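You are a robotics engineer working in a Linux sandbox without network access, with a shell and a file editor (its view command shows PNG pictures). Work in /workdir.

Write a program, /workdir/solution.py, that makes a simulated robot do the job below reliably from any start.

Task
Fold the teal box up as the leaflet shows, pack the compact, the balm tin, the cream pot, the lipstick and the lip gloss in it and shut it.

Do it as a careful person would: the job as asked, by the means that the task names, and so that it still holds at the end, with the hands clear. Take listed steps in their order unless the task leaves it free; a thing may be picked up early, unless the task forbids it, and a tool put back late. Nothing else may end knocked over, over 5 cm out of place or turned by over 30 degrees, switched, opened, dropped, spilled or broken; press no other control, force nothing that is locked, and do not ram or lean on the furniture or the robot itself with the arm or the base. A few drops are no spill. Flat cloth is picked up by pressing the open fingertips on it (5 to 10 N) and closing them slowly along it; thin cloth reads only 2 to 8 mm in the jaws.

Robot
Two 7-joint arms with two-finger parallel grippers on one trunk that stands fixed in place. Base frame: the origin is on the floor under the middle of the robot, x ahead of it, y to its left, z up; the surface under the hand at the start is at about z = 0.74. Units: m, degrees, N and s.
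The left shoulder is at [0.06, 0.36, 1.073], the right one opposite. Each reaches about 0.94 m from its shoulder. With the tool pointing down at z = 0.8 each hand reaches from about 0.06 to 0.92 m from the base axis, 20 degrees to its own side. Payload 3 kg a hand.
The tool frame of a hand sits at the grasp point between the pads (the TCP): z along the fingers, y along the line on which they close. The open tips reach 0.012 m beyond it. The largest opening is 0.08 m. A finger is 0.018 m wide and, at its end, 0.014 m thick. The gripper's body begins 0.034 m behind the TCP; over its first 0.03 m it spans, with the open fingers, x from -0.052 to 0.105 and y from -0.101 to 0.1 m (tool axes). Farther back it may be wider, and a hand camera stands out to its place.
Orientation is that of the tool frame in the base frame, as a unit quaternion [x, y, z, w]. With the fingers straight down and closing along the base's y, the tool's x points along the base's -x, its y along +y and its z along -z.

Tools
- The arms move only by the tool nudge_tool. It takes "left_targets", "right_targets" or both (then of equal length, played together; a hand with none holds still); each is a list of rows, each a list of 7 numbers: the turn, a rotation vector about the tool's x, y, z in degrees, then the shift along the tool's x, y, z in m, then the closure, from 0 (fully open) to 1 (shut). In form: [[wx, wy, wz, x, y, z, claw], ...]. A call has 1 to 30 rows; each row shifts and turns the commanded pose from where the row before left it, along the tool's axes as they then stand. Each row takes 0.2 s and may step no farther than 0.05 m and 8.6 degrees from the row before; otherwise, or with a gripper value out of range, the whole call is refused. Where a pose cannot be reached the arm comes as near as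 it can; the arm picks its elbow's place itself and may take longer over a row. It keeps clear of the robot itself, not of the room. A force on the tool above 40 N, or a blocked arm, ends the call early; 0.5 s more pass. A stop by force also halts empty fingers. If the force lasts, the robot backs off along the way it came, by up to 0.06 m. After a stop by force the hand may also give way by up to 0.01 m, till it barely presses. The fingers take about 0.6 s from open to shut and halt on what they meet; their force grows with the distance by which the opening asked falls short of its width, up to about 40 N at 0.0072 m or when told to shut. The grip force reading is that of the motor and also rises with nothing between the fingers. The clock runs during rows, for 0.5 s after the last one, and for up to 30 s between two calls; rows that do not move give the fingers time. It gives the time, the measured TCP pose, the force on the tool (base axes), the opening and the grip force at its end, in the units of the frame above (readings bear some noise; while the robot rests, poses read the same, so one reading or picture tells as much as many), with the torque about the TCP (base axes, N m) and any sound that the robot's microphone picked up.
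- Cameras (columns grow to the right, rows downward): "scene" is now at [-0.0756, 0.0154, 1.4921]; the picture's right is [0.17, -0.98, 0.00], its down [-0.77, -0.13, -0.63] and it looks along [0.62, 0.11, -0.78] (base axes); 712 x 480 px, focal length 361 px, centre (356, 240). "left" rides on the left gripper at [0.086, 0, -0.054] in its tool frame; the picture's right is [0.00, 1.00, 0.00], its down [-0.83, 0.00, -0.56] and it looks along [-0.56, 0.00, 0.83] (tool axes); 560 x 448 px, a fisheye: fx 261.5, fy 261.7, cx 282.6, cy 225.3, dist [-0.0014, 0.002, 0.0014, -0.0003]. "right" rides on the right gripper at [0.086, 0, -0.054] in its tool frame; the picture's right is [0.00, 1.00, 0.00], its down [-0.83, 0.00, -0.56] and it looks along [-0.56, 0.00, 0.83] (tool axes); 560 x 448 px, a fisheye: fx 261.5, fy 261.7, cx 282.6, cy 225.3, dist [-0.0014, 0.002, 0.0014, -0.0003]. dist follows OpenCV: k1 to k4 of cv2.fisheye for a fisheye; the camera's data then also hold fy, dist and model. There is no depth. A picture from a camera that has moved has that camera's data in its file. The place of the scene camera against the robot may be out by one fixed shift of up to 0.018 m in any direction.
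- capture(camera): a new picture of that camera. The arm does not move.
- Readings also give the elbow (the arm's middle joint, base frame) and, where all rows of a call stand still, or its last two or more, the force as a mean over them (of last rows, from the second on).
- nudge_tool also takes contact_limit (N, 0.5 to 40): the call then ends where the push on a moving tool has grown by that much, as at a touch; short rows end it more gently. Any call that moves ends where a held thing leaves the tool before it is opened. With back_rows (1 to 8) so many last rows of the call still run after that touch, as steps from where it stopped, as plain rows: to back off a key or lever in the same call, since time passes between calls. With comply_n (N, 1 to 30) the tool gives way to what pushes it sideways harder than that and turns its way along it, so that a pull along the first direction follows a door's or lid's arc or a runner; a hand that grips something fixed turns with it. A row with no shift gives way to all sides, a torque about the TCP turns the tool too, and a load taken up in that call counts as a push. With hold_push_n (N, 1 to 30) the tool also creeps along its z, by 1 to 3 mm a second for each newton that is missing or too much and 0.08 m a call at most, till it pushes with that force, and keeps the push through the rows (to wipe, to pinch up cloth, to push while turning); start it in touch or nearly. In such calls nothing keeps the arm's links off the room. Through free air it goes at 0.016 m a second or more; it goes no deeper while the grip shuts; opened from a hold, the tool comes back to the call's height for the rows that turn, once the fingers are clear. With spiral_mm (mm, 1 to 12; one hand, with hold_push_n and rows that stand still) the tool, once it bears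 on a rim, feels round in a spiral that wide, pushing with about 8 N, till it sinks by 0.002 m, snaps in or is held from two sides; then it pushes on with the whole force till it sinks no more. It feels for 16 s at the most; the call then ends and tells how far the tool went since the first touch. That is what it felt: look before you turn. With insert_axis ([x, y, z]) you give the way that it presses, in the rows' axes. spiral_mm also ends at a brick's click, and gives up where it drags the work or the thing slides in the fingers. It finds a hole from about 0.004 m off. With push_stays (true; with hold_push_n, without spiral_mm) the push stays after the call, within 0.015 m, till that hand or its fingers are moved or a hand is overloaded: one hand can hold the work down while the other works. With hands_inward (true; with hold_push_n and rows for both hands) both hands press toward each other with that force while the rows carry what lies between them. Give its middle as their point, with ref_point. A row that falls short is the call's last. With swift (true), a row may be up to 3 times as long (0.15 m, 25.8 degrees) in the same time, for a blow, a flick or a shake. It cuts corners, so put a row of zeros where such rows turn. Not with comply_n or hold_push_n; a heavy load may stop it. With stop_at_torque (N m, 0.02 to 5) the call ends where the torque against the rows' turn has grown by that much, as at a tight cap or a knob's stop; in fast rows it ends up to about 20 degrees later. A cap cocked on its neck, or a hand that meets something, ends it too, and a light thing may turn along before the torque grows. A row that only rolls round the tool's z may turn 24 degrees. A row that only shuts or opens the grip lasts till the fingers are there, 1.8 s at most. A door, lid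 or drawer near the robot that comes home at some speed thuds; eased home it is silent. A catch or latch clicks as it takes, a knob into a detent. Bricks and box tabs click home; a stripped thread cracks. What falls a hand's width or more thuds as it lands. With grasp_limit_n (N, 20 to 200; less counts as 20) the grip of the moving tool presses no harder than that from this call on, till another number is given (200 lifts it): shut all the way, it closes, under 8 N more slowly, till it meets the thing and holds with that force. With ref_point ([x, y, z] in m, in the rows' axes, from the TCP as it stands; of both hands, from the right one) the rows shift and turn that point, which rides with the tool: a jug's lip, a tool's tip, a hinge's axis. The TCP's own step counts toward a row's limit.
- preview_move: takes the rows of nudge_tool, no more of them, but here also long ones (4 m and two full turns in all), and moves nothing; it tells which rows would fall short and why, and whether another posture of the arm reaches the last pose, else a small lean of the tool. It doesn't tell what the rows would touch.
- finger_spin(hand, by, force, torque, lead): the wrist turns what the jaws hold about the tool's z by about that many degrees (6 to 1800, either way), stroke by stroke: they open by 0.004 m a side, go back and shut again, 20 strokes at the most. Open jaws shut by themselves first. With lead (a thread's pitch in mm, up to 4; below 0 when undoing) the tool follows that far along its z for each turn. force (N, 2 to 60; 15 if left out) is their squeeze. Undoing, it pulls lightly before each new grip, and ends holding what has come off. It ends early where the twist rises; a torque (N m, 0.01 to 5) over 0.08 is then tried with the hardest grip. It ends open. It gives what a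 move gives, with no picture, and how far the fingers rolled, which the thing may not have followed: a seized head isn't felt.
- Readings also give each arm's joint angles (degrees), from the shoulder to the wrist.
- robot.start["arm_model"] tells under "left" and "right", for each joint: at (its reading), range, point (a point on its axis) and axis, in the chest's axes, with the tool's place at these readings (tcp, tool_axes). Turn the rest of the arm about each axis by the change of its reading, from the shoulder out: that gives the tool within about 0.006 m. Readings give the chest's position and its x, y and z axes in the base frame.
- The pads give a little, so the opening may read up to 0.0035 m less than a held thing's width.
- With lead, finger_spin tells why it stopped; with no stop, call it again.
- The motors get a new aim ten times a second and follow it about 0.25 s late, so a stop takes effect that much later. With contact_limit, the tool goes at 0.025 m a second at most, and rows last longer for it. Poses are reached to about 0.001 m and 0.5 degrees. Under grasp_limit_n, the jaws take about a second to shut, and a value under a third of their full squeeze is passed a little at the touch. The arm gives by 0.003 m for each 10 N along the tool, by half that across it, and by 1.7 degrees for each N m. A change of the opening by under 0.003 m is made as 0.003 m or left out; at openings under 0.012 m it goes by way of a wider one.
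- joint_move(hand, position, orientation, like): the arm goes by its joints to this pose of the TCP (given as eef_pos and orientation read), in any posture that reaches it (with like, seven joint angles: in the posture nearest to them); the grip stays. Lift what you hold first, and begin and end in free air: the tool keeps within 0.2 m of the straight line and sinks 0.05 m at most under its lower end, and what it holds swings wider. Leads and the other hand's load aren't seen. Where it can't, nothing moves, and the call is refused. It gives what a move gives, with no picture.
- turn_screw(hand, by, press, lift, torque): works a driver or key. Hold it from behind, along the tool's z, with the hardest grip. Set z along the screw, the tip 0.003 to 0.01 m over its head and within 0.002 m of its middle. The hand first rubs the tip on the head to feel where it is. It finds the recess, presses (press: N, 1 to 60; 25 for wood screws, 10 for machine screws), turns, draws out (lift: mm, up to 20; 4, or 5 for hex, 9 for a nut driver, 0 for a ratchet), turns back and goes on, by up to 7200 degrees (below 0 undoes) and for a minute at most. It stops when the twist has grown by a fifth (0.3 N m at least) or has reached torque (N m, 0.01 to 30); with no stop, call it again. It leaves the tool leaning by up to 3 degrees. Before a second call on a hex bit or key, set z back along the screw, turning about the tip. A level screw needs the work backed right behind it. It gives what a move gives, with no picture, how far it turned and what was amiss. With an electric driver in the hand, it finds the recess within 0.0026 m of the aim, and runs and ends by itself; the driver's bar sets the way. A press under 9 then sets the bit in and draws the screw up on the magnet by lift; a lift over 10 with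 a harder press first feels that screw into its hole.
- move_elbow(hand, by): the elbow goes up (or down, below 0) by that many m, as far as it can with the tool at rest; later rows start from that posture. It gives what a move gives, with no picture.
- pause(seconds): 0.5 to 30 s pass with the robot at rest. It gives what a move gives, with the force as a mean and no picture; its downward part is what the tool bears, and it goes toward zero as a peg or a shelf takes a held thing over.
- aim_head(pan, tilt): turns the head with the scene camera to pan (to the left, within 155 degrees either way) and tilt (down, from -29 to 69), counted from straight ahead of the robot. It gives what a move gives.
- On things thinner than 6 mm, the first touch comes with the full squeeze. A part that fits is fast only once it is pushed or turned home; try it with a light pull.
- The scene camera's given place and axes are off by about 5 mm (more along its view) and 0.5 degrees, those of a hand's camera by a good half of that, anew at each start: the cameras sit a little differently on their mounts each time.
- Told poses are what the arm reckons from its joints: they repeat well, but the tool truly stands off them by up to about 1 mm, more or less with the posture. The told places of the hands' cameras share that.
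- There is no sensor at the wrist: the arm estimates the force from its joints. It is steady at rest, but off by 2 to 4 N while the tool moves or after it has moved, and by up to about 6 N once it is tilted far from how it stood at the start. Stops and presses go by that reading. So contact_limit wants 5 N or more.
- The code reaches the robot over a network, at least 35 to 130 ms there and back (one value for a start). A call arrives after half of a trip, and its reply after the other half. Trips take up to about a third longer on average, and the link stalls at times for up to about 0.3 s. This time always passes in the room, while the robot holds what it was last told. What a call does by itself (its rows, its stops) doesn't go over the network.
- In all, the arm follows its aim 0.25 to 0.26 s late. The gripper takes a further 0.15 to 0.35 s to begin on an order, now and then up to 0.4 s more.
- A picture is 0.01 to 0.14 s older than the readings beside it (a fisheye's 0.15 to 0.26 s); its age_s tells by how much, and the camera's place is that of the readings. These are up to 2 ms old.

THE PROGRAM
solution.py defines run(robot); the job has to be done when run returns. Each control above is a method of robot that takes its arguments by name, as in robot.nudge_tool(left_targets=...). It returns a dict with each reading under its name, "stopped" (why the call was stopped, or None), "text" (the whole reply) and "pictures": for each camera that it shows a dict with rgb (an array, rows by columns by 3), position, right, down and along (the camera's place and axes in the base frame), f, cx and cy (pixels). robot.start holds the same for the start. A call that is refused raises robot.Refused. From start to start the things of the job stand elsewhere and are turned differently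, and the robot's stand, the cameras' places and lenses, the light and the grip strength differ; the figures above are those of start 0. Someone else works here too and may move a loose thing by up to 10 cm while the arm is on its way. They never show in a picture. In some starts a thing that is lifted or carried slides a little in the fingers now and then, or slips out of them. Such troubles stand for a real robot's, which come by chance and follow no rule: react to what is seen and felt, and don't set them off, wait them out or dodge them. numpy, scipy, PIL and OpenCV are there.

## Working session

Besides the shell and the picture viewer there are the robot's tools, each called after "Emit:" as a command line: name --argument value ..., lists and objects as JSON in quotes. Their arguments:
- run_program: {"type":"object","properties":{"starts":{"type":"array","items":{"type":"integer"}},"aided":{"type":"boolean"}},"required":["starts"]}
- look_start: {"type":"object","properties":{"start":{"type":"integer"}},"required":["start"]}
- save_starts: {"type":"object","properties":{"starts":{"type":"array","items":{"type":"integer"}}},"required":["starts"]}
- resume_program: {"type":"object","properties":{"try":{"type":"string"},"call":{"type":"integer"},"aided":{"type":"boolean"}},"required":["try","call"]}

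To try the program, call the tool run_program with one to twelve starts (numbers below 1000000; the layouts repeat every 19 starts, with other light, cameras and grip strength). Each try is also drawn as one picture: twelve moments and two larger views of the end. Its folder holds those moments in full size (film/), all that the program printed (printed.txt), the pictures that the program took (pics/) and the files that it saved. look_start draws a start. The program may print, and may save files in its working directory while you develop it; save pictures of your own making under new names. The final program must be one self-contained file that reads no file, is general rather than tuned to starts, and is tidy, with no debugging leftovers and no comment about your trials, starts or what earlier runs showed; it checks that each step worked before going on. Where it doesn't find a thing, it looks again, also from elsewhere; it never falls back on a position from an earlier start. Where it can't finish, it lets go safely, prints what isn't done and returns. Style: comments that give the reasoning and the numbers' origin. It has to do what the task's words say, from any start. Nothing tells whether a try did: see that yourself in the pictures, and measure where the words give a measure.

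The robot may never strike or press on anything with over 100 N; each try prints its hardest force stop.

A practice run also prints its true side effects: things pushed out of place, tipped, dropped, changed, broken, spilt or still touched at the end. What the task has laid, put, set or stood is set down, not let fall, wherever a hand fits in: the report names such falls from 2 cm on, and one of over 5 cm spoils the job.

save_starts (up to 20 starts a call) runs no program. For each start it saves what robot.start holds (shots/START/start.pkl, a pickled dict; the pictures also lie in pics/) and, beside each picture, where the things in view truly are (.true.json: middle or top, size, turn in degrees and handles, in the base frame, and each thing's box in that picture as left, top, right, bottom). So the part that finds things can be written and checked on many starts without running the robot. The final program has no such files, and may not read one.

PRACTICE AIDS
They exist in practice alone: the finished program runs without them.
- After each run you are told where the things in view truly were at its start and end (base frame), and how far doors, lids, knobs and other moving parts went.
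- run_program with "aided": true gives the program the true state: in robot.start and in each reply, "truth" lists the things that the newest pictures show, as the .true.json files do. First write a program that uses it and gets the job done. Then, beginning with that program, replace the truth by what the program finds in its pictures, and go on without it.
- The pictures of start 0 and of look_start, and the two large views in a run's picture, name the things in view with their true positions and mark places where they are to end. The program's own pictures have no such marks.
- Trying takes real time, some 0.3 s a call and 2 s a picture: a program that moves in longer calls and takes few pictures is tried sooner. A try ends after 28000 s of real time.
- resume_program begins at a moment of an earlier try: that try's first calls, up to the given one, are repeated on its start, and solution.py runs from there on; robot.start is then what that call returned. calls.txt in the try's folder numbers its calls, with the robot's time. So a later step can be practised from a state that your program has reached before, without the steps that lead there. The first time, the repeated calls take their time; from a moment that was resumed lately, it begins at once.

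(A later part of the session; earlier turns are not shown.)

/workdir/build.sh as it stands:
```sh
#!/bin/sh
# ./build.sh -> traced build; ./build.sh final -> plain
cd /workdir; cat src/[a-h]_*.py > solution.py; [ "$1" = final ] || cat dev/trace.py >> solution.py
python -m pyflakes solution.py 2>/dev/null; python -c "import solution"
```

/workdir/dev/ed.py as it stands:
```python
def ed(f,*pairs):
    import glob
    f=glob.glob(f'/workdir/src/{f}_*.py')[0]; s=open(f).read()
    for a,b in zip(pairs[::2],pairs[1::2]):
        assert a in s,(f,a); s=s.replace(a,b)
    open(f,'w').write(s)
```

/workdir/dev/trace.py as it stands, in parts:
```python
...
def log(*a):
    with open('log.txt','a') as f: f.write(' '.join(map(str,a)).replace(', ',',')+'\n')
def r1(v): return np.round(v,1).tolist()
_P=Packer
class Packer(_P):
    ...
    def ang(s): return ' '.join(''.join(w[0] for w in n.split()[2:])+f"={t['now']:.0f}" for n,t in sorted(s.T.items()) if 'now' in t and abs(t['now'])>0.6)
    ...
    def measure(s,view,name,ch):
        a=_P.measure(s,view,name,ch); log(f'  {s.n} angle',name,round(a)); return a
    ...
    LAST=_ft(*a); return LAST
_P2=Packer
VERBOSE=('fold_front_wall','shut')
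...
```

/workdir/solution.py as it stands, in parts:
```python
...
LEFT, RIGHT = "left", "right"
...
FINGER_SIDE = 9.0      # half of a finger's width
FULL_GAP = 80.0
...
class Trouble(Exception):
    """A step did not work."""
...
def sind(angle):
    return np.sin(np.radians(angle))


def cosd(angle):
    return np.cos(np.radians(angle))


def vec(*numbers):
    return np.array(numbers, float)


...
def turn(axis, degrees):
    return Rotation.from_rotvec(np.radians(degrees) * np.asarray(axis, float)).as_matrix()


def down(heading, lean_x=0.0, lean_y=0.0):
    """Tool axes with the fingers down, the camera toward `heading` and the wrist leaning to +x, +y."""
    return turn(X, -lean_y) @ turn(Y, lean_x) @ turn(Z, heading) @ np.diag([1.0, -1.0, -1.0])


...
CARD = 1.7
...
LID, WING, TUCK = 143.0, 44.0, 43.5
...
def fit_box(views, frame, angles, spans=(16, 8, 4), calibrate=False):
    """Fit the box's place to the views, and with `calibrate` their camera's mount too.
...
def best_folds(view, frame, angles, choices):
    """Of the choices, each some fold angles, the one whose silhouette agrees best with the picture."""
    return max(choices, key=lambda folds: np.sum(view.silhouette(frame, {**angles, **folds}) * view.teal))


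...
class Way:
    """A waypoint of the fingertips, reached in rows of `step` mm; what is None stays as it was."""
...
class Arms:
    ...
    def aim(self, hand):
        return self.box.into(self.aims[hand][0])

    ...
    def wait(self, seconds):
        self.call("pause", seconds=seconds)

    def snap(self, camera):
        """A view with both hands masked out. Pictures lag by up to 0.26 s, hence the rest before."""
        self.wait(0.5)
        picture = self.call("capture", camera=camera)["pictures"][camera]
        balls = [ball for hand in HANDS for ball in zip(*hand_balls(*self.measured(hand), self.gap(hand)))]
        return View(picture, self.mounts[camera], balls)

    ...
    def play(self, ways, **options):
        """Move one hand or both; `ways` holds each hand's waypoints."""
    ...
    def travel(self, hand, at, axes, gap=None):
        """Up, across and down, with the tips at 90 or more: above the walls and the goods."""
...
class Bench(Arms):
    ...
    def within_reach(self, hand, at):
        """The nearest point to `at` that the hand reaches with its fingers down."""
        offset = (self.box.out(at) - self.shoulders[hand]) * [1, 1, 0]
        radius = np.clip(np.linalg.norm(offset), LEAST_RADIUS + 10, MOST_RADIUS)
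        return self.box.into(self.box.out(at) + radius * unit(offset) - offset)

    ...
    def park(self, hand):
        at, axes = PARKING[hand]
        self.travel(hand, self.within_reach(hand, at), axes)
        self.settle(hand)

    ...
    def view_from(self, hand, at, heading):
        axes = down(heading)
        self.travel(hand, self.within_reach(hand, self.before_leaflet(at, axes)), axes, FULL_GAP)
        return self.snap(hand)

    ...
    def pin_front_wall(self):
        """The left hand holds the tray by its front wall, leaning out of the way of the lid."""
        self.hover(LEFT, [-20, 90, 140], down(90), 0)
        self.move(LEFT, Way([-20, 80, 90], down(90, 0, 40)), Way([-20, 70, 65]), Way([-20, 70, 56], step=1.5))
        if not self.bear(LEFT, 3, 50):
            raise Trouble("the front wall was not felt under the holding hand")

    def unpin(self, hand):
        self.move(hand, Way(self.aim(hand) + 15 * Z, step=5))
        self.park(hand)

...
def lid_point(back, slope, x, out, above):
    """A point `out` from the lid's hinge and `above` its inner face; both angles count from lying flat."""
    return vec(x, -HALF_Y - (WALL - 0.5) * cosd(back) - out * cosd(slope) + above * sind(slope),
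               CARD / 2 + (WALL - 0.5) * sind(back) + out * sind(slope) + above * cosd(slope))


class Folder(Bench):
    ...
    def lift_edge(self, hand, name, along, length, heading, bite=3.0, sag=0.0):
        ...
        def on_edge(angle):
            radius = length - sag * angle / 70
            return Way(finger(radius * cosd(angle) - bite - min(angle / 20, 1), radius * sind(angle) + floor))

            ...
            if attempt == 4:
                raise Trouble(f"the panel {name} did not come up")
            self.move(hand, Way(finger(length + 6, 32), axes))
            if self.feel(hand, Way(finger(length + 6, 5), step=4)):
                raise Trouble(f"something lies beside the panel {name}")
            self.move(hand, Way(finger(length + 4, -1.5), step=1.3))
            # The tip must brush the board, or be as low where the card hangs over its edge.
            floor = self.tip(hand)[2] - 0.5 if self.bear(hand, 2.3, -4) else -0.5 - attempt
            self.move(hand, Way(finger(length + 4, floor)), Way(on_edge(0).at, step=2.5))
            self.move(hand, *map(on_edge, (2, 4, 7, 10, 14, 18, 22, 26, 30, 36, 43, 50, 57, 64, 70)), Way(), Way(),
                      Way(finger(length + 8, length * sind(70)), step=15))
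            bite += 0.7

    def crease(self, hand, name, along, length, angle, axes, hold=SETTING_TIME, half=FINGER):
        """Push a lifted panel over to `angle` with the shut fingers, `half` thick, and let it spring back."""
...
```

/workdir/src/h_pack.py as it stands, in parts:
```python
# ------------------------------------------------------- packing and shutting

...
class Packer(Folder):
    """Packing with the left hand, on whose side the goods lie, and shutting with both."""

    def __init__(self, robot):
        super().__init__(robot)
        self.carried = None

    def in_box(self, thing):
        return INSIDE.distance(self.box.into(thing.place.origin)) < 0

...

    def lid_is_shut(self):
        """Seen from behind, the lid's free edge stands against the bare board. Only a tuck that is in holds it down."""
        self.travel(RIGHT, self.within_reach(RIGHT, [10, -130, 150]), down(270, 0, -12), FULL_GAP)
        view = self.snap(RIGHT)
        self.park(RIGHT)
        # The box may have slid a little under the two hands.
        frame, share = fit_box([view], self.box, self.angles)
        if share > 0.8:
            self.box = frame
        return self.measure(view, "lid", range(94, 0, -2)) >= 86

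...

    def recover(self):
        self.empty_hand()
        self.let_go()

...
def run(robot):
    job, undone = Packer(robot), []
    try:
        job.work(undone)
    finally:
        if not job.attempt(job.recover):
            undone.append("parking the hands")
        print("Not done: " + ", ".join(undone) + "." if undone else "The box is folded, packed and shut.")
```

```bash
cd /workdir && grep -v spot runs/046_start5/log.txt | awk '/FAIL/{p=1} p{print} /DONE/{if(p)exit}' | cut -c1-150 | grep -v -E "^ +~ [0-9]+ r" | head -n 50; grep -E "angle lid|DONE.*shut|lid_is" runs/046_start5/log.txt
```

```text
FAIL 195 Trouble('test: front only') [('fold_front_wall',1051),('roll_front_wall',1005),('move',1518)] fw=78 iw=7 lbe=84 lfe=89 ls=90 rbe=84 rfe=88 rs
    ~ 197 l [-24.2,150.9,123.0] 34.0 [-1,-1,0] q 53 18 -4 
    ~ 198 l [-40.1,250.1,200.3] 34.0 [0,0,1] q 46 -2 -4 
    ~ 199 l [-40.2,249.9,200.1] 34.0 [-1,0,1] q 46 -2 -4 
  203 fit q0.30 d[1.7,-59.8],1.1 err[0.7,-0.7],0.0 size_up_front_wall
    ~ 204 l [-132.1,110.2,119.7] 80.0 [0,0,1] q 60 22 3 rs=85
  sized [35,10,0] fw=36 iw=1 lbe=84 lfe=86 ls=89 rbe=84 rfe=85 rs=85 wt=7
    ~ 207 l [-99.8,310.3,209.9] 80.0 [0,2,1] q 50 -11 -1 
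    ~ 210 l [-86.8,469.9,210.0] 80.0 [-1,0,2] q 41 -29 -13 
    ~ 213 l [93.6,467.1,209.7] 80.0 [0,1,1] q 39 1 -20 
    ~ 216 l [90.5,306.2,209.6] 80.0 [-1,1,0] q 50 12 -16 
    ~ 219 l [-40.5,249.8,200.3] 80.0 [0,0,0] q 56 4 -8 
    ~ 220 l [-39.9,250.3,199.8] 80.0 [1,1,1] q 39 4 8 
  223 fit q0.93 d[-2.4,3.3],1.3 err[-1.7,2.6],1.3 fold_front_wall
    ~ 225 l [-23.5,201.6,70.5] 0.0 [-2,0,1] q 46 26 4 lfe=87 rfe=84
  227 fit q0.97 d[0.1,-2.6],-1.2 err[-0.5,0.1],0.1 roll_front_wall
  227 angle front 36
    ~ 228 l [-24.1,223.1,100.0] 34.0 [-1,1,0] q 42 19 6 
    ~ 229 l [-24.0,104.5,90.4] 33.8 [-1,2,1] q 49 33 7 fw=84 iw=5 lfe=89 rfe=89 wt=12
    ~ 230 l [-23.4,60.7,41.9] 33.8 [0,1,5] q 52 44 6 fw=90 iw=12 lfe=90 rfe=92 rs=91 wt=102
    ~ 231 l [-24.0,59.8,13.1] 34.1 [-1,-1,3] q 52 47 6 iw=44 rfe=90
    ~ 232 l [-23.8,63.7,12.0] 26.4 [-2,-1,2] q 52 47 6 iw=52
    ~ 233 l [-23.9,67.7,12.0] 18.5 [0,-1,0] q 52 46 6 fw=89 iw=65 wt=99
    ~ 234 l [-23.7,69.4,12.4] 15.6 [-2,0,1] q 52 46 6 iw=79 rs=90 wt=89
   ! 235 stopped in row 4 (left hand): the held thing left the tool [-24.2,73.0,12.7] [101.6,-35.2,27.9]
    ~ 235 l [-24.2,73.0,12.7] 6.4 [-2,0,4] q 51 46 6 fw=90 iw=106 wt=74
    ~ 236 l [-24.0,72.9,11.8] 6.4 [0,0,1] q 51 46 6 iw=100 wt=80
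    ~ 237 l [-23.8,72.7,9.6] 7.4 [0,-1,2] q 51 46 6 iw=95 wt=85
    ~ 238 l [-23.9,72.8,8.0] 7.0 [-1,-1,0] q 51 46 6 iw=92 wt=88
   ! 239 heard: click,click [-23.6,72.4,7.3] [101.4,-35.4,27.8]
    ~ 239 l [-23.6,72.4,7.3] 6.6 [-2,2,4] q 51 46 6 iw=91 wt=89
    ~ 240 l [-23.6,72.2,69.8] 29.6 [-1,0,1] q 51 39 6 iw=90
    ~ 242 l [-23.6,112.3,102.2] 29.6 [0,1,0] q 48 31 7 
    ~ 243 l [-39.7,249.9,200.6] 29.6 [-1,0,2] q 36 4 11 
    ~ 244 l [-39.7,249.7,200.3] 29.6 [0,0,1] q 36 4 11 
DONE 246 515s fold_front_wall fw=90 iw=90 lbe=84 lfe=90 ls=90 rbe=84 rfe=90 rs=90 wt=89
  545 angle lid 94
DONE 545 1064s shut bw=88 fw=90 iw=90 lbe=90 lfe=90 llw=101 ls=89 l=92 lf=88 rbe=90 rfe=90 rlw=102 rs=89 wt=89
```

```bash
cd /workdir && cat > dev/inject.py <<'EOF'
_P3=Packer
class Packer(_P3):
    inj=0; carried=None
    def move(s,hand,*ways,**o):
        st=[f.name for f in traceback.extract_stack()]
        if s.inj==0 and st[-2]=='roll_front_wall': s.inj=2; _P3.move(s,hand,*ways); raise Trouble('test: rolled')
        if s.inj==2 and 'lock_front_wall' in st and ways[0].gap==6.5: s.inj=3; s.wait(5); raise Trouble('test: pinched')
        if s.inj==3 and 'lock_front_wall' in st and ways[0].gap==6.5: ways[0].gap=9.5
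        if s.inj==3 and st[-2]=='shut' and hand==LEFT and len(ways)>8: s.inj=4; raise Trouble('test: lid half')
        return _P3.move(s,hand,*ways,**o)
EOF
./build.sh && cat dev/inject.py >> solution.py && python -c "import solution"
```

```text
(no output)
```

Emit:
resume_program --try "044_start5" --call 157 --aided true

```text
start 5: the program ran to its end; ended at 1196 s after 489 calls; force stops 1, the hardest at 42 N; side effects: none; picture: runs/047_start5/film.png
truly, at the start (base frame, m): teal box middle [0.391, -0.217, 0.749], turned -178.0 degrees; compact middle [0.508, 0.03, 0.757], turned -12.0 degrees; teal box inside top [0.391, -0.218, 0.75], turned -178.0 degrees; balm tin middle [0.376, 0.055, 0.757], turned 154.0 degrees; cream pot middle [0.461, 0.179, 0.76], turned 104.0 degrees; lipstick middle [0.615, 0.192, 0.755], turned -66.0 degrees; lip gloss middle [0.302, 0.18, 0.757], turned 71.0 degrees; teal t-shirt middle [0.747, 0.318, 0.784], its own corners (two of the hem, then the upper outer ends) [[0.653, 0.31, 0.744], [0.757, 0.337, 0.742], [0.666, 0.189, 0.752], [0.678, 0.378, 0.741]], the middle of its top edge [0.857, 0.286, 0.744], 12% lying open; teal box left back ear middle [0.522, -0.311, 0.749], turned to 0.0 degrees (shut 90.0, open 0.0); teal box left side middle [0.518, -0.211, 0.749], turned to 0.0 degrees (shut 90.0, open 0.0); flat box leaflet middle [0.777, -0.137, 0.873], turned -75.0 degrees; teal box left lid wing middle [0.517, -0.413, 0.749], turned to 0.0 degrees (shut 90.0, open 0.0); kit board middle [0.43, -0.205, 0.744], turned -90.0 degrees; teal box left front ear middle [0.513, -0.11, 0.749], turned to -0.0 degrees (shut 90.0, open 0.0); teal box back wall middle [0.395, -0.317, 0.749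], turned to -0.0 degrees (shut 90.0, open 0.0); teal box lid middle [0.399, -0.414, 0.749], turned to 0.0 degrees (shut 90.0, open 0.0)
truly, at the end (base frame, m): teal box middle [0.392, -0.214, 0.749], turned -180.0 degrees; compact middle [0.427, -0.186, 0.759], turned -86.0 degrees; teal box inside top [0.392, -0.215, 0.75], turned -180.0 degrees; balm tin middle [0.445, -0.246, 0.759], turned 118.0 degrees; cream pot middle [0.348, -0.179, 0.762], turned 29.0 degrees; lipstick middle [0.339, -0.241, 0.76], turned -99.0 degrees; lip gloss middle [0.387, -0.23, 0.759], turned 93.0 degrees; teal box wall top middle [0.391, -0.142, 0.801], turned to 88.2 degrees (shut 90.0, open 0.0); teal box lid flap middle [0.393, -0.324, 0.943], turned to 52.5 degrees (shut 90.0, open 0.0); teal box lid middle [0.393, -0.332, 0.858], turned to 36.7 degrees (shut 90.0, open 0.0); teal box front wall middle [0.391, -0.139, 0.775], turned to 89.5 degrees (shut 90.0, open 0.0); teal box left lid wing middle [0.486, -0.312, 0.863], turned to 101.4 degrees (shut 90.0, open 0.0); teal box right lid wing middle [0.299, -0.314, 0.863], turned to 101.9 degrees (shut 90.0, open 0.0); teal box right side middle [0.29, -0.215, 0.775], turned to 89.2 degrees (shut 90.0, open 0.0); teal box back wall middle [0.392, -0.307, 0.768], turned to 46.9 degrees (shut 90.0, open 0.0); teal box left back ear middle [0.466, -0.287, 0.775], turned to 86.8 degrees (shut 90.0, open 0.0)
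truly, parts that move: teal box left back ear turns from 90 (shut) to 0 (open) degrees: 0 at the start, 0 to 90 on the way, 86.8 at the end; teal box left side turns from 90 (shut) to 0 (open) degrees: 0 at the start, 0 to 90.8 on the way, 89.1 at the end; teal box left lid wing turns from 90 (shut) to 0 (open) degrees: 0 at the start, 0 to 170.2 on the way, 101.4 at the end; teal box left front ear turns from 90 (shut) to 0 (open) degrees: -0 at the start, -0 to 90.2 on the way, 89.6 at the end; teal box back wall turns from 90 (shut) to 0 (open) degrees: -0 at the start, -0.2 to 90.5 on the way, 46.9 at the end; teal box lid turns from 90 (shut) to 0 (open) degrees: 0 at the start, -12.7 to 69.9 on the way, 36.7 at the end; teal box lid flap turns from 90 (shut) to 0 (open) degrees: 0 at the start, 0 to 101.5 on the way, 52.5 at the end; teal box inner wall turns from 90 (shut) to 0 (open) degrees: 0.1 at the start, 0.1 to 106.3 on the way, 91 at the end
Mishap: test: rolled.
Mishap: test: pinched.
Mishap: stopped in row 4 (right hand): the force on the tool passed its limit at 42 N (the readings are from after the stop); the commanded pose is now the measured one.
Mishap: test: lid half.
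Mishap: the box does not look as it should.
Mishap: the box does not look as it should.
Mishap: the teal box was not found.
Not done: shutting the lid.
```

```bash
cd /workdir && L=runs/047_start5/log.txt; grep -E "FAIL|DONE|GAVE|sized|click|size_up" $L | cut -c1-230; n=$(grep -n "passed its limit" $L | head -1 | cut -d: -f1); sed -n "$((n-14)),$((n+2))p" $L | cut -c1-170; echo ...; awk '/lid half/{p=1} p' $L | cut -c1-150 | head -n 14
```

```text
FAIL 196 Trouble('test: rolled') [('fold_front_wall',1051),('roll_front_wall',1005),('move',1515)] fw=90 iw=13 lbe=84 lfe=90 ls=90 rbe=84 rfe=92 rs=90 wt=101
  204 fit q0.88 d[-0.5,-14.7],0.9 err[0.3,-0.6],0.1 size_up_front_wall
  sized [50,50,0] fw=50 iw=2 lbe=84 lfe=87 ls=89 rbe=84 rfe=87 rs=88 wt=54
FAIL 234 Trouble('test: pinched') [('fold_front_wall',1052),('lock_front_wall',1022),('squeeze',611)] fw=89 iw=87 lbe=84 lfe=90 ls=90 rbe=84 rfe=90 rs=90 wt=83
  243 fit q1.00 d[2.5,5.1],-1.0 err[0.9,-0.8],0.3 size_up_front_wall
  sized [50,70,45] fw=52 iw=48 lbe=84 lfe=87 ls=89 rbe=84 rfe=87 rs=89 wt=60
   ! 295 heard: click,click [-24.0,73.3,7.4] [102.0,-43.1,28.9]
DONE 302 602s fold_front_wall fw=90 iw=91 lbe=84 lfe=90 ls=90 rbe=84 rfe=90 rs=89 wt=88
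DONE 335 668s fold_wing fw=90 iw=91 lbe=84 lfe=90 llw=102 ls=90 rbe=84 rfe=90 rs=90 wt=88
FAIL 355 Halted('stopped in row 4 (right hand): the force on the tool passed its limit at 42 N (the readings are from after the s [('fold_wing',1066),('lift_edge',902),('move',1519)] fw=90 iw=91 lbe=84 lfe=90 llw=102 ls=90 rbe=84 
DONE 385 762s fold_wing fw=90 iw=91 lbe=84 lfe=90 llw=102 ls=90 rbe=84 rfe=90 rlw=102 rs=90 wt=88
DONE 419 819s fold_tuck fw=90 iw=91 lbe=84 lfe=90 llw=102 ls=90 lf=53 rbe=84 rfe=90 rlw=102 rs=90 wt=88
DONE 447 874s raise_back_wall bw=36 fw=90 iw=91 lbe=86 lfe=90 llw=101 ls=89 lf=53 rbe=86 rfe=90 rlw=102 rs=89 wt=88
DONE 471 912s pack compact
DONE 495 952s pack balm tin
DONE 528 998s pack cream pot
DONE 566 1069s pack lipstick
DONE 590 1112s pack lip gloss
FAIL 601 Trouble('test: lid half') [('shut',1357),('move',1518)] bw=87 fw=90 iw=91 lbe=89 lfe=90 llw=101 ls=89 l=69 lf=52 rbe=89 rfe=90 rlw=102 rs=89 wt=88
FAIL 609 Lost('the box does not look as it should') [('shut',1353),('hover',708),('refit',1447)] bw=47 fw=90 iw=91 lbe=87 lfe=90 llw=101 ls=89 l=37 lf=52 rbe=87 rfe=90 rlw=102 rs=89 wt=88
FAIL 625 Lost('the box does not look as it should') [('shut',1353),('hover',708),('refit',1447)] bw=47 fw=90 iw=91 lbe=87 lfe=90 llw=101 ls=89 l=37 lf=52 rbe=87 rfe=90 rlw=102 rs=89 wt=88
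GAVEUP 641 1190s shut bw=47 fw=90 iw=91 lbe=87 lfe=90 llw=101 ls=89 l=37 lf=52 rbe=87 rfe=90 rlw=102 rs=89 wt=88
DONE 646 1196s recover bw=47 fw=90 iw=91 lbe=87 lfe=90 llw=101 ls=89 l=37 lf=52 rbe=87 rfe=90 rlw=102 rs=89 wt=88
    ~ 343 l [-101.0,0.7,110.1] 35.8 [-1,0,0] q 45 37 17 
  drag to [504.6,-224.5] [75.0,-20.0]
    ~ 344 l [-29.7,-139.4,120.7] 0.0 [-2,0,1] q 43 59 23 
  346 fit q0.99 d[-0.7,1.0],0.2 err[-0.1,0.5],0.2 pin
    ~ 347 l [-30.2,-140.0,5.0] 0.0 [-5,5,11] q 46 72 22 
    ~ 348 l [-30.2,-140.1,5.0] 0.0 [-5,5,12] q 46 72 22 
  348 bear l True 5.0 -1.9 12.5
    ~ 349 r [-161.5,-227.0,69.9] 0.0 [1,1,1] q -34 -4 17 
  351 fit q1.00 d[0.1,-1.6],0.0 err[-0.9,-1.0],0.2 fold_wing
  351 angle ('wing',-1) 3
    ~ 352 r [-160.6,-227.6,32.6] 0.0 [2,-1,0] q -35 5 14 
    ~ 353 r [-160.7,-227.7,4.9] 0.0 [2,0,1] q -29 13 5 
    ~ 354 r [-159.5,-227.3,0.9] 0.0 [-2,1,12] q -28 14 4 
  354 bear r True 0.9 -1.5 11.7
   ! 355 stopped in row 4 (right hand): force passed its limit at 42 N (the readings are from after the stop) [-29.9,-139.2,5.1] [-155.7,-227.8,1.7]
    ~ 355 r [-155.7,-227.8,1.7] 0.0 [4,-1,1] q -28 14 4 
FAIL 355 Halted('stopped in row 4 (right hand): the force on the tool passed its limit at 42 N (the readings are from after the s [('fold_wing',1066),('lift_edge',902),('
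...
FAIL 601 Trouble('test: lid half') [('shut',1357),('move',1518)] bw=87 fw=90 iw=91 lbe=89 lfe=90 llw=101 ls=89 l=69 lf=52 rbe=89 rfe=90 rlw=102 rs=89 
    ~ 602 l [-0.2,138.9,138.6] 0.0 [0,1,0] q 2 17 51 bw=70 lbe=88 l=48 rbe=88
    ~ 603 l [-40.0,250.3,200.6] 0.0 [1,0,0] q 11 -12 38 
    ~ 604 l [-40.1,250.3,199.8] 0.0 [0,1,1] q 38 -10 10 
    ~ 605 r [49.5,-330.3,190.1] 0.0 [2,2,0] q -46 -10 20 bw=46 lbe=87 l=36
    ~ 606 r [49.9,-329.4,190.1] 0.0 [4,-2,1] q -35 -10 10 
    ~ 607 r [9.8,-110.0,200.3] 0.0 [2,-1,0] q -16 -24 12 bw=47 l=37 rbe=87
  609 fit q0.32 d[0.0,0.0],0.0 err[-0.9,0.3],0.4 shut
FAIL 609 Lost('the box does not look as it should') [('shut',1353),('hover',708),('refit',1447)] bw=47 fw=90 iw=91 lbe=87 lfe=90 llw=101 ls=89 l=37 lf
    ~ 610 l [-40.0,289.7,232.3] 0.0 [-1,0,1] q 37 -18 8 
    ~ 611 l [-40.0,250.2,199.7] 0.0 [-1,0,1] q 37 -10 11 
    ~ 612 l [-40.0,250.3,199.7] 0.0 [-1,0,1] q 37 -10 11 
    ~ 613 r [50.2,-329.9,189.5] 0.0 [3,1,0] q -32 -10 7 
    ~ 614 r [50.2,-330.1,189.6] 0.0 [3,-1,1] q -32 -10 7 
```

```bash
cd /workdir && cat > /tmp/e.py <<'EOF'
exec(open('dev/ed.py').read())
s=open('src/h_pack.py').read()
a=s.index("    def lid_is_shut(self):"); b=s.index("    def recover(self):")
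new='''
# ------------------------------------------------------------------ shutting

def behind_lid(slope):
    """The right fingers on the lid's outer face. It first takes the back wall up, then bends at its own crease."""
    back = np.interp(slope, [0, 45, 100], [0, 45, 89])
    lean = np.interp(slope, [15, 35, 60, 120, 180], [-35, -45, -45, -25, -10])
    touch = lid_point(back, slope, 10, LID - 15, -CARD / 2)
    if slope < 45:  # at first the lid's edge rides on the side of the fingers
        touch = lid_point(back, slope, 10, LID, -CARD / 2) - 15 * vec(0, sind(lean), cosd(lean))
    return Way(touch - FINGER_SIDE * vec(0, cosd(lean), -sind(lean)), down(270, 0, lean), step=12)


def on_lid(rise, out=70):
    """The right fingers `out` from the hinge on a lid that is still open by `rise` degrees."""
    touch = lid_point(89.5, 180 - rise, 10, out, -CARD / 2)
    return Way(touch - FINGER_SIDE * vec(0, cosd(25), sind(25)), down(270, 0, -25), step=12)


def on_tuck(rise, bend, out):
    """The left fingers `out` from the hinge on that lid's tuck, which is bent by `bend` degrees."""
    touch = lid_point(90, 180 - rise, 0, LID, 0) + turn(X, rise - bend) @ [0, out, CARD / 2]
    return Way(touch + FINGER_SIDE * vec(0, cosd(28), -sind(28)), down(90, 0, 28), step=12)


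class Job(Packer):
    """Shutting the lid, and the order of all steps."""

    def swing_lid(self):
        """The right hand comes under the open lid and takes it over to 26 degrees short of shut."""
        self.pin_front_wall()
        under = behind_lid(15)
        self.move(RIGHT, Way([50, -330, 200], down(270, 0, -20), 0), Way(under.at + [0, -50, 30], under.axes), under)
        self.angles.setdefault("lid", 0)
        self.move(RIGHT, *map(behind_lid, range(20, 121, 5)))
        self.move(LEFT, Way([-20, 85, 70], step=5), Way([-20, 220, 140], down(90, 0, 28)))  # loaded, the box stays put
        self.move(RIGHT, *map(behind_lid, range(125, 166, 5)), on_lid(20, 110), on_lid(26))

    def tuck_in(self):
        """Bent in past the right angle, the tuck's edge passes about 6 inside the front wall as the lid sinks."""
        first = on_tuck(26, 35, 30)
        self.move(LEFT, Way([0, 200, 170], first.axes, 0), Way(first.at + [0, 10, 20]), first)
        self.move(LEFT, *(on_tuck(26, bend, 30) for bend in range(42, 113, 7)))
        for rise, bend, out in ((22, 111, 31), (19, 109, 32), (16, 106, 27), (13, 102, 20), (10, 98, 13)):
            self.play({LEFT: [on_tuck(rise, bend, out)], RIGHT: [on_lid(rise)]})
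        self.move(LEFT, Way(self.aim(LEFT) + [0, 15, 8], step=5), Way([0, 220, 150]))

    def lid_is_shut(self):
        """From behind, the lid's free edge shows against the bare board. Only a tuck that is in holds it down."""
        self.travel(RIGHT, self.within_reach(RIGHT, [10, -130, 150]), down(270, 0, -12), FULL_GAP)
        view = self.snap(RIGHT)
        self.park(RIGHT)
        self.angles.update(back=89, lid=91, tuck=90)
        frame, share = fit_box([view], self.box, self.angles)  # it may have slid a little under the two hands
        if share > 0.8:
            self.box = frame
        return self.measure(view, "lid", range(94, 0, -2)) >= 86

    def shut(self):
        if "lid" in self.angles:  # after a mishap it has sprung open, or sticks with its tuck half in
            view = self.view_from(LEFT, [-70, 130, 160], 130)
            choices = [dict(back=back, lid=lid, tuck=55) for back, lid in product(range(30, 91, 5), range(0, 91, 5))]
            self.angles.update(best_folds(view, self.box, self.angles, choices))
        if self.angles["back"] + self.angles.get("lid", 0) < 160:
            self.swing_lid()
            self.tuck_in()
        else:
            self.travel(RIGHT, on_lid(26).at, on_lid(26).axes, 0)
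        # Leaning as they do, the fingers press the lid level when they are aimed 7 degrees above that.
        self.move(RIGHT, Way(on_lid(7).at, step=1.5), Way(), Way())
        self.unpin(RIGHT)
        self.wait(10)  # time for a badly tucked lid to creep open
        if not self.lid_is_shut():
            raise Trouble("the lid did not stay shut")

'''
s=s[:a]+new+s[b:]
s=s.replace("job, undone = Packer(robot), []","job, undone = Job(robot), []")
s=s.replace("# ------------------------------------------------------- packing and shutting","# ------------------------------------------------------------------- packing")
s=s.replace('"""Packing with the left hand, on whose side the goods lie, and shutting with both."""','"""Packing with the left hand, on whose side the goods lie."""')
open('src/h_pack.py','w').write(s)
ed('g','Way(on_edge(0).at, step=2.5))','Way(on_edge(0).at, step=1.4))')
t=open('dev/trace.py').read()
t=t.replace('_P=Packer','_P=Job').replace('_P2=Packer','_P2=Job').replace('class Packer(','class Job(')
open('dev/trace.py','w').write(t)
EOF
python /tmp/e.py
cat > dev/inject.py <<'EOF'
_P3=Job
class Job(_P3):
    inj=0; carried=None
    def move(s,hand,*ways,**o):
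        st=[f.name for f in traceback.extract_stack()]
        if s.inj==0 and st[-2]=='tuck_in' and len(ways)>8: s.inj=1; _P3.move(s,hand,*ways); raise Trouble('test: lid half')
        return _P3.move(s,hand,*ways,**o)
    def tuck_in(s):
        if s.inj==1:
            s.inj=2; s.unpin(RIGHT); s.wait(5); log('CHECK on open lid',s.lid_is_shut(),s.ang()); raise Trouble('test: open')
        _P3.tuck_in(s)
        if s.inj==2: s.inj=3; raise Trouble('test: half in')
EOF
./build.sh && cat dev/inject.py >> solution.py && python -c "import solution"
```

```text
(no output)
```

Emit:
resume_program --try "047_start5" --call 590 --aided true

```text
start 5: the program ran to its end; ended at 1184 s after 33 calls; force stops 1, the hardest at 42 N; side effects: none; picture: runs/048_start5/film.png
truly, at the start (base frame, m): teal box middle [0.391, -0.217, 0.749], turned -178.0 degrees; compact middle [0.508, 0.03, 0.757], turned -12.0 degrees; teal box inside top [0.391, -0.218, 0.75], turned -178.0 degrees; balm tin middle [0.376, 0.055, 0.757], turned 154.0 degrees; cream pot middle [0.461, 0.179, 0.76], turned 104.0 degrees; lipstick middle [0.615, 0.192, 0.755], turned -66.0 degrees; lip gloss middle [0.302, 0.18, 0.757], turned 71.0 degrees; teal t-shirt middle [0.747, 0.318, 0.784], its own corners (two of the hem, then the upper outer ends) [[0.653, 0.31, 0.744], [0.757, 0.337, 0.742], [0.666, 0.189, 0.752], [0.678, 0.378, 0.741]], the middle of its top edge [0.857, 0.286, 0.744], 12% lying open; teal box left back ear middle [0.522, -0.311, 0.749], turned to 0.0 degrees (shut 90.0, open 0.0); teal box left side middle [0.518, -0.211, 0.749], turned to 0.0 degrees (shut 90.0, open 0.0); flat box leaflet middle [0.777, -0.137, 0.873], turned -75.0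 degrees; teal box left lid wing middle [0.517, -0.413, 0.749], turned to 0.0 degrees (shut 90.0, open 0.0); kit board middle [0.43, -0.205, 0.744], turned -90.0 degrees; teal box left front ear middle [0.513, -0.11, 0.749], turned to -0.0 degrees (shut 90.0, open 0.0); teal box back wall middle [0.395, -0.317, 0.749], turned to -0.0 degrees (shut 90.0, open 0.0); teal box lid middle [0.399, -0.414, 0.749], turned to 0.0 degrees (shut 90.0, open 0.0)
truly, at the end (base frame, m): teal box middle [0.392, -0.215, 0.749], turned -180.0 degrees; compact middle [0.427, -0.186, 0.759], turned -86.0 degrees; teal box inside top [0.392, -0.216, 0.75], turned -180.0 degrees; balm tin middle [0.445, -0.246, 0.759], turned 118.0 degrees; cream pot middle [0.348, -0.18, 0.762], turned 29.0 degrees; lipstick middle [0.339, -0.242, 0.76], turned -99.0 degrees; lip gloss middle [0.388, -0.231, 0.759], turned 93.0 degrees; teal box wall top middle [0.391, -0.143, 0.801], turned to 88.2 degrees (shut 90.0, open 0.0); teal box front wall middle [0.391, -0.14, 0.775], turned to 89.5 degrees (shut 90.0, open 0.0); teal box lid flap middle [0.391, -0.149, 0.78], turned to 88.1 degrees (shut 90.0, open 0.0); teal box lid middle [0.392, -0.221, 0.802], turned to 91.7 degrees (shut 90.0, open 0.0); teal box left back ear middle [0.466, -0.287, 0.775], turned to 89.5 degrees (shut 90.0, open 0.0); teal box right lid wing middle [0.298, -0.218, 0.782], turned to 101.5 degrees (shut 90.0, open 0.0); teal box back wall middle [0.393, -0.291, 0.775], turned to 87.7 degrees (shut 90.0, open 0.0); teal box right side middle [0.291, -0.216, 0.775], turned to 89.2 degrees (shut 90.0, open 0.0); kit board middle [0.431, -0.206, 0.744], turned -90.0 degrees
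truly, parts that move: teal box left back ear turns from 90 (shut) to 0 (open) degrees: 0 at the start, 0 to 90 on the way, 89.5 at the end; teal box left side turns from 90 (shut) to 0 (open) degrees: 0 at the start, 0 to 90.8 on the way, 89.1 at the end; teal box left lid wing turns from 90 (shut) to 0 (open) degrees: 0 at the start, 0 to 170.2 on the way, 101.3 at the end; teal box left front ear turns from 90 (shut) to 0 (open) degrees: -0 at the start, -0 to 90.2 on the way, 89.6 at the end; teal box back wall turns from 90 (shut) to 0 (open) degrees: -0 at the start, -0.2 to 90.5 on the way, 87.7 at the end; teal box lid turns from 90 (shut) to 0 (open) degrees: 0 at the start, -12.7 to 91.7 on the way, 91.7 at the end; teal box lid flap turns from 90 (shut) to 0 (open) degrees: 0 at the start, 0 to 101.5 on the way, 88.1 at the end; teal box inner wall turns from 90 (shut) to 0 (open) degrees: 0.1 at the start, 0.1 to 106.3 on the way, 91 at the end
The box is folded, packed and shut.
```

```bash
cd /workdir && sed -i 's/inj/inj2/g' dev/inject.py && ./build.sh && cat dev/inject.py >> solution.py && python -c "import solution"
```

```text
(no output)
```

Emit:
resume_program --try "047_start5" --call 590 --aided true

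```text
start 5: the program ran to its end; ended at 1275 s after 76 calls; force stops 3, the hardest at 62 N; side effects: none; picture: runs/049_start5/film.png
truly, at the start (base frame, m): teal box middle [0.391, -0.217, 0.749], turned -178.0 degrees; compact middle [0.508, 0.03, 0.757], turned -12.0 degrees; teal box inside top [0.391, -0.218, 0.75], turned -178.0 degrees; balm tin middle [0.376, 0.055, 0.757], turned 154.0 degrees; cream pot middle [0.461, 0.179, 0.76], turned 104.0 degrees; lipstick middle [0.615, 0.192, 0.755], turned -66.0 degrees; lip gloss middle [0.302, 0.18, 0.757], turned 71.0 degrees; teal t-shirt middle [0.747, 0.318, 0.784], its own corners (two of the hem, then the upper outer ends) [[0.653, 0.31, 0.744], [0.757, 0.337, 0.742], [0.666, 0.189, 0.752], [0.678, 0.378, 0.741]], the middle of its top edge [0.857, 0.286, 0.744], 12% lying open; teal box left back ear middle [0.522, -0.311, 0.749], turned to 0.0 degrees (shut 90.0, open 0.0); teal box left side middle [0.518, -0.211, 0.749], turned to 0.0 degrees (shut 90.0, open 0.0); flat box leaflet middle [0.777, -0.137, 0.873], turned -75.0 degrees; teal box left lid wing middle [0.517, -0.413, 0.749], turned to 0.0 degrees (shut 90.0, open 0.0); kit board middle [0.43, -0.205, 0.744], turned -90.0 degrees; teal box left front ear middle [0.513, -0.11, 0.749], turned to -0.0 degrees (shut 90.0, open 0.0); teal box back wall middle [0.395, -0.317, 0.749], turned to -0.0 degrees (shut 90.0, open 0.0); teal box lid middle [0.399, -0.414, 0.749], turned to 0.0 degrees (shut 90.0, open 0.0)
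truly, at the end (base frame, m): teal box middle [0.387, -0.188, 0.749], turned -179.0 degrees; compact middle [0.424, -0.171, 0.759], turned -86.0 degrees; teal box inside top [0.387, -0.189, 0.75], turned -179.0 degrees; balm tin middle [0.443, -0.229, 0.759], turned 117.0 degrees; cream pot middle [0.345, -0.16, 0.762], turned 31.0 degrees; lipstick middle [0.337, -0.219, 0.76], turned -98.0 degrees; lip gloss middle [0.384, -0.213, 0.759], turned 92.0 degrees; teal box lid flap middle [0.389, -0.317, 0.939], turned to 54.6 degrees (shut 90.0, open 0.0); teal box lid middle [0.389, -0.317, 0.853], turned to 35.9 degrees (shut 90.0, open 0.0); teal box wall top middle [0.386, -0.115, 0.801], turned to 88.2 degrees (shut 90.0, open 0.0); teal box left lid wing middle [0.482, -0.297, 0.861], turned to 102.1 degrees (shut 90.0, open 0.0); teal box front wall middle [0.386, -0.113, 0.775], turned to 89.5 degrees (shut 90.0, open 0.0); teal box right lid wing middle [0.296, -0.299, 0.861], turned to 102.1 degrees (shut 90.0, open 0.0); teal box back wall middle [0.389, -0.282, 0.766], turned to 41.7 degrees (shut 90.0, open 0.0); teal box right side middle [0.287, -0.189, 0.775], turned to 91.5 degrees (shut 90.0, open 0.0); teal box left back ear middle [0.461, -0.26, 0.774], turned to 88.7 degrees (shut 90.0, open 0.0)
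truly, parts that move: teal box left back ear turns from 90 (shut) to 0 (open) degrees: 0 at the start, 0 to 91.4 on the way, 88.7 at the end; teal box left side turns from 90 (shut) to 0 (open) degrees: 0 at the start, 0 to 91.5 on the way, 91.5 at the end; teal box left lid wing turns from 90 (shut) to 0 (open) degrees: 0 at the start, 0 to 110.9 on the way, 102.1 at the end; teal box left front ear turns from 90 (shut) to 0 (open) degrees: -0 at the start, -0 to -0 on the way, -0 at the end; teal box back wall turns from 90 (shut) to 0 (open) degrees: -0 at the start, -0 to 90.5 on the way, 41.7 at the end; teal box lid turns from 90 (shut) to 0 (open) degrees: 0 at the start, -0.3 to 69.9 on the way, 35.9 at the end; teal box right back ear turns from 90 (shut) to 0 (open) degrees: 85.6 at the start, 85.6 to 90 on the way, 88.9 at the end; teal box lid flap turns from 90 (shut) to 0 (open) degrees: 52.8 at the start, 52.4 to 99.3 on the way, 54.6 at the end
Mishap: test: lid half.
Mishap: stopped in row 4 (right hand): the force on the tool passed its limit at 55 N (the readings are from after the stop); the commanded pose is now the measured one.
Mishap: stopped in row 4 (right hand): the force on the tool passed its limit at 62 N (the readings are from after the stop); the commanded pose is now the measured one.
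Mishap: stopped in row 3 (right hand): the force on the tool passed its limit at 56 N (the readings are from after the stop); the commanded pose is now the measured one.
Not done: shutting the lid.
```

```bash
cd /workdir && grep -v -E "^ +~" runs/049_start5/log.txt | sed -E 's/ (fw|iw|lbe|lfe|ls|rbe|rfe|rs|wt)=[0-9-]+//g' | cut -c1-190
```

```text
  593 fit q1.00 d[-0.5,-0.7],-0.1 err[-0.6,0.5],0.5 pin_front_wall
  595 bear l True 56.9 54.0 8.8
FAIL 602 Trouble('test: lid half') [('shut',1379),('tuck_in',1539),('tuck_in',1356)] bw=86 llw=101 l=70 lf=99 rlw=102
  613 fit q0.99 d[0.2,-0.5],-0.1 err[-0.5,-0.1],0.3 pin_front_wall
  615 bear l True 57.4 54.5 6.4
   ! 620 stopped in row 4 (right hand): force passed its limit at 55 N (the readings are from after the stop) [-19.9,220.5,140.1] [11.4,-5.7,158.4]
FAIL 620 Halted('stopped in row 4 (right hand): the force on the tool passed its limit at 55 N (the readings are from after the s [('shut',1378),('swing_lid',1350),('move',1535)] bw=75 llw=1
  632 fit q0.97 d[-1.5,7.0],0.8 err[-0.0,-0.1],0.1 pin_front_wall
  634 bear l True 57.6 54.6 6.1
   ! 639 stopped in row 4 (right hand): force passed its limit at 62 N (the readings are from after the stop) [-19.7,220.1,140.8] [11.9,-3.3,154.3]
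FAIL 639 Halted('stopped in row 4 (right hand): the force on the tool passed its limit at 62 N (the readings are from after the s [('shut',1378),('swing_lid',1350),('move',1535)] bw=74 llw=1
  651 fit q0.97 d[-2.2,16.3],-0.4 err[-0.6,0.2],-0.3 pin_front_wall
  654 fit q0.99 d[0.0,-0.2],0.1 err[-0.6,0.0],-0.2 pin_front_wall
  656 bear l True 57.6 54.7 7.7
   ! 661 stopped in row 3 (right hand): force passed its limit at 56 N (the readings are from after the stop) [-20.0,220.2,141.0] [12.0,-9.1,161.9]
FAIL 661 Halted('stopped in row 3 (right hand): the force on the tool passed its limit at 56 N (the readings are from after the s [('shut',1378),('swing_lid',1350),('move',1535)] bw=74 llw=1
GAVEUP 661 1262s shut bw=74 llw=103 l=52 lf=54 rlw=103
DONE 666 1275s recover bw=42 llw=102 l=36 lf=55 rlw=102
```

```bash
cd /workdir && cat > /tmp/e.py <<'EOF'
exec(open('dev/ed.py').read())
ed('h','def on_lid(rise, out=70):','def on_lid(rise, out=70, back=89.5):','lid_point(89.5, 180 - rise, 10, out','lid_point(back, 180 - rise, 10, out',
'''    def tuck_in(self):
''','''    def regain_lid(self):
        """A lid that has been bent before is pushed at its hinge. Pushed at its edge, it would
        sink before the back wall is up, and its wings would jam on top of the back ears."""
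        self.pin_front_wall()
        push = [on_lid(130 - back, 8, back) for back in np.linspace(35, 89.5, 12)]
        self.travel(RIGHT, push[0].at - 90 * Y, push[0].axes, 0)
        self.move(RIGHT, *push)
        self.move(LEFT, Way([-20, 85, 62], step=5), Way([-20, 150, 70]), Way([-20, 220, 140], down(90, 0, 28)))
        self.move(RIGHT, *(on_lid(rise, out) for rise, out in ((36, 14), (30, 20), (26, 28), (24, 40), (26, 70))))

    def tuck_in(self):
''','''        if self.angles["back"] + self.angles.get("lid", 0) < 160:
            self.swing_lid()
            self.tuck_in()
        else:
''','''        if self.angles.get("lid", 0) < 15:
            self.swing_lid()
            self.tuck_in()
        elif self.angles["back"] + self.angles["lid"] < 160:
            self.regain_lid()
            self.tuck_in()
        else:
''')
EOF
python /tmp/e.py; ./build.sh && cat dev/inject.py >> solution.py && python -c "import solution"
```

```text
(no output)
```

Emit:
resume_program --try "047_start5" --call 590 --aided true

```text
start 5: the program ran to its end; ended at 1284 s after 87 calls; force stops 2, the hardest at 56 N; side effects: none; picture: runs/050_start5/film.png
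truly, at the start (base frame, m): teal box middle [0.391, -0.217, 0.749], turned -178.0 degrees; compact middle [0.508, 0.03, 0.757], turned -12.0 degrees; teal box inside top [0.391, -0.218, 0.75], turned -178.0 degrees; balm tin middle [0.376, 0.055, 0.757], turned 154.0 degrees; cream pot middle [0.461, 0.179, 0.76], turned 104.0 degrees; lipstick middle [0.615, 0.192, 0.755], turned -66.0 degrees; lip gloss middle [0.302, 0.18, 0.757], turned 71.0 degrees; teal t-shirt middle [0.747, 0.318, 0.784], its own corners (two of the hem, then the upper outer ends) [[0.653, 0.31, 0.744], [0.757, 0.337, 0.742], [0.666, 0.189, 0.752], [0.678, 0.378, 0.741]], the middle of its top edge [0.857, 0.286, 0.744], 12% lying open; teal box left back ear middle [0.522, -0.311, 0.749], turned to 0.0 degrees (shut 90.0, open 0.0); teal box left side middle [0.518, -0.211, 0.749], turned to 0.0 degrees (shut 90.0, open 0.0); flat box leaflet middle [0.777, -0.137, 0.873], turned -75.0 degrees; teal box left lid wing middle [0.517, -0.413, 0.749], turned to 0.0 degrees (shut 90.0, open 0.0); kit board middle [0.43, -0.205, 0.744], turned -90.0 degrees; teal box left front ear middle [0.513, -0.11, 0.749], turned to -0.0 degrees (shut 90.0, open 0.0); teal box back wall middle [0.395, -0.317, 0.749], turned to -0.0 degrees (shut 90.0, open 0.0); teal box lid middle [0.399, -0.414, 0.749], turned to 0.0 degrees (shut 90.0, open 0.0)
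truly, at the end (base frame, m): teal box middle [0.39, -0.114, 0.749], turned -179.0 degrees; compact middle [0.424, -0.085, 0.759], turned -85.0 degrees; teal box inside top [0.39, -0.116, 0.75], turned -179.0 degrees; balm tin middle [0.444, -0.144, 0.759], turned 119.0 degrees; cream pot middle [0.344, -0.08, 0.762], turned 30.0 degrees; lipstick middle [0.337, -0.142, 0.76], turned -98.0 degrees; lip gloss middle [0.385, -0.131, 0.759], turned 94.0 degrees; teal box wall top middle [0.388, -0.042, 0.801], turned to 88.2 degrees (shut 90.0, open 0.0); teal box front wall middle [0.388, -0.04, 0.775], turned to 89.5 degrees (shut 90.0, open 0.0); teal box right side middle [0.289, -0.117, 0.775], turned to 91.5 degrees (shut 90.0, open 0.0); teal box lid flap middle [0.392, -0.215, 0.935], turned to 78.2 degrees (shut 90.0, open 0.0); teal box lid middle [0.393, -0.23, 0.858], turned to 37.4 degrees (shut 90.0, open 0.0); teal box left lid wing middle [0.485, -0.208, 0.864], turned to 102.1 degrees (shut 90.0, open 0.0); teal box left side middle [0.49, -0.112, 0.775], turned to 91.5 degrees (shut 90.0, open 0.0); teal box right lid wing middle [0.299, -0.213, 0.864], turned to 102.1 degrees (shut 90.0, open 0.0); teal box right back ear middle [0.319, -0.189, 0.774], turned to 88.8 degrees (shut 90.0, open 0.0)
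truly, parts that move: teal box left back ear turns from 90 (shut) to 0 (open) degrees: 0 at the start, 0 to 92.4 on the way, 88.8 at the end; teal box left side turns from 90 (shut) to 0 (open) degrees: 0 at the start, 0 to 91.5 on the way, 91.5 at the end; teal box left lid wing turns from 90 (shut) to 0 (open) degrees: 0 at the start, 0 to 111.2 on the way, 102.1 at the end; teal box left front ear turns from 90 (shut) to 0 (open) degrees: -0 at the start, -0 to -0 on the way, -0 at the end; teal box back wall turns from 90 (shut) to 0 (open) degrees: -0 at the start, -0 to 90.5 on the way, 50.9 at the end; teal box lid turns from 90 (shut) to 0 (open) degrees: 0 at the start, -0.2 to 69.9 on the way, 37.4 at the end; teal box right back ear turns from 90 (shut) to 0 (open) degrees: 85.6 at the start, 85.6 to 92.1 on the way, 88.8 at the end; teal box lid flap turns from 90 (shut) to 0 (open) degrees: 52.8 at the start, 52.4 to 141.7 on the way, 78.2 at the end
Mishap: test: lid half.
Mishap: test: open.
Mishap: stopped in row 4 (right hand): the force on the tool passed its limit at 56 N (the readings are from after the stop); the commanded pose is now the measured one.
Mishap: stopped in row 1 (right hand): the force on the tool passed its limit at 45 N (the readings are from after the stop); the commanded pose is now the measured one.
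Not done: shutting the lid.
```

```bash
cd /workdir && awk '/FAIL/{p=1} p' runs/050_start5/log.txt | sed -E 's/ (fw|iw|lbe|lfe|ls|rbe|rfe|rs|wt|llw|rlw)=[0-9-]+//g; s/ q [0-9-]+ [0-9-]+ [0-9-]+//' | grep -v -E "^ +~.*\] ?$" | cut -c1-170
```

```text
FAIL 602 Trouble('test: lid half') [('shut',1389),('tuck_in',1552),('tuck_in',1366)] bw=86 l=70 lf=100
    ~ 603 l [0.3,111.7,113.1] 0.0 [-2,-1,1] bw=70 l=48 lf=55
    ~ 605 l [-40.2,250.0,200.6] 0.0 [-1,0,0] l=49
    ~ 606 r [49.4,-330.6,190.6] 0.0 [2,0,-1] bw=46 l=37
  613 fit q1.00 d[-0.1,-0.7],0.2 err[-0.7,-0.2],0.6 pin_front_wall
  615 bear l True 57.7 54.8 6.6
    ~ 617 r [10.3,-78.1,54.6] 0.0 [2,-3,2] bw=90 l=46 lf=54
    ~ 618 l [-19.9,220.3,139.6] 0.0 [0,0,1] l=48
    ~ 619 r [10.0,-20.8,79.7] 0.0 [4,1,-1] bw=82
    ~ 620 r [10.2,-20.6,95.1] 0.0 [0,2,0] bw=76 l=47
    ~ 621 r [50.2,-330.6,189.5] 0.0 [1,0,-2] l=37
    ~ 624 r [9.9,-130.2,150.2] 80.0 [0,0,1] bw=47
  628 angle lid 6
CHECK on open lid False bw=47 l=37 lf=54
FAIL 628 Trouble('test: open') [('shut',1392),('tuck_in',1551)] bw=47 l=37 lf=54
  639 fit q0.24 d[0.1,44.7],0.4 err[-0.1,-0.5],0.1 pin_front_wall
  642 fit q0.96 d[0.0,0.3],-0.0 err[-0.1,-0.2],0.0 pin_front_wall
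  644 bear l True 57.4 54.5 6.4
    ~ 646 r [9.9,-91.0,174.2] 0.0 [2,0,1] l=41
    ~ 647 r [10.4,-20.6,161.4] 0.0 [-1,0,3] l=52
    ~ 648 l [-20.1,219.6,140.6] 0.0 [-1,-1,1] bw=74 l=51
   ! 649 stopped in row 4 (right hand): force passed its limit at 56 N (the readings are from after the stop) [-20.2,219.7,140.8] [11.2,-6.1,158.5]
    ~ 649 r [11.2,-6.1,158.5] 0.0 [2,-2,2] bw=75 l=53
FAIL 649 Halted('stopped in row 4 (right hand): the force on the tool passed its limit at 56 N (the readings are from after the s [('shut',1388),('swing_lid',1350),('move
    ~ 650 l [-19.4,265.9,172.9] 0.0 [-1,-1,1] bw=57 l=47
    ~ 651 l [-39.9,249.3,200.4] 0.0 [-1,0,1] bw=56 l=48
    ~ 652 l [-39.6,249.8,200.5] 0.0 [-1,0,0] bw=54 l=50
    ~ 653 r [49.0,-329.2,190.0] 0.0 [3,1,-2] bw=42 l=36 lf=55
  660 fit q0.95 d[-0.8,4.7],0.2 err[0.0,0.4],0.2 pin_front_wall
  662 bear l True 57.4 54.5 7.6
    ~ 664 r [10.0,-78.1,55.1] 0.0 [1,-1,1] bw=90 l=45
    ~ 665 l [-20.4,220.1,140.9] 0.0 [-1,0,1] l=49
    ~ 666 r [10.0,-21.1,80.4] 0.0 [0,-1,2] bw=81 l=44
    ~ 667 l [-0.6,91.2,107.5] 0.0 [0,0,1] bw=79 l=48
    ~ 668 l [0.7,66.6,82.5] 0.0 [-2,4,2] bw=76 lf=121
    ~ 669 l [0.3,67.8,72.4] 0.0 [-2,3,3] bw=75 l=52 lf=141
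    ~ 670 l [0.1,70.2,63.9] 0.0 [0,2,2] bw=76 lf=142
    ~ 671 l [-0.3,71.9,61.8] 0.0 [-1,2,2] lf=141
   ! 672 stopped in row 1 (right hand): force passed its limit at 45 N (the readings are from after the stop) [0.3,73.2,61.4] [11.6,-19.6,81.0]
    ~ 672 l [0.3,73.2,61.4] 0.0 [-1,2,1] lf=136
FAIL 672 Halted('stopped in row 1 (right hand): the force on the tool passed its limit at 45 N (the readings are from after the s [('shut',1392),('tuck_in',1552),('tuck_i
GAVEUP 672 1275s shut bw=76 l=52 lf=136
    ~ 673 l [0.0,119.2,94.2] 0.0 [-2,-1,0] bw=53 l=41 lf=78
    ~ 674 l [-40.1,248.5,200.0] 0.0 [-1,-1,1] bw=52 l=43
    ~ 675 l [-39.0,250.0,200.5] 0.0 [1,1,0] bw=51
    ~ 676 r [48.7,-329.6,190.3] 0.0 [3,2,0] l=37
DONE 677 1284s recover bw=51 l=37 lf=78
```

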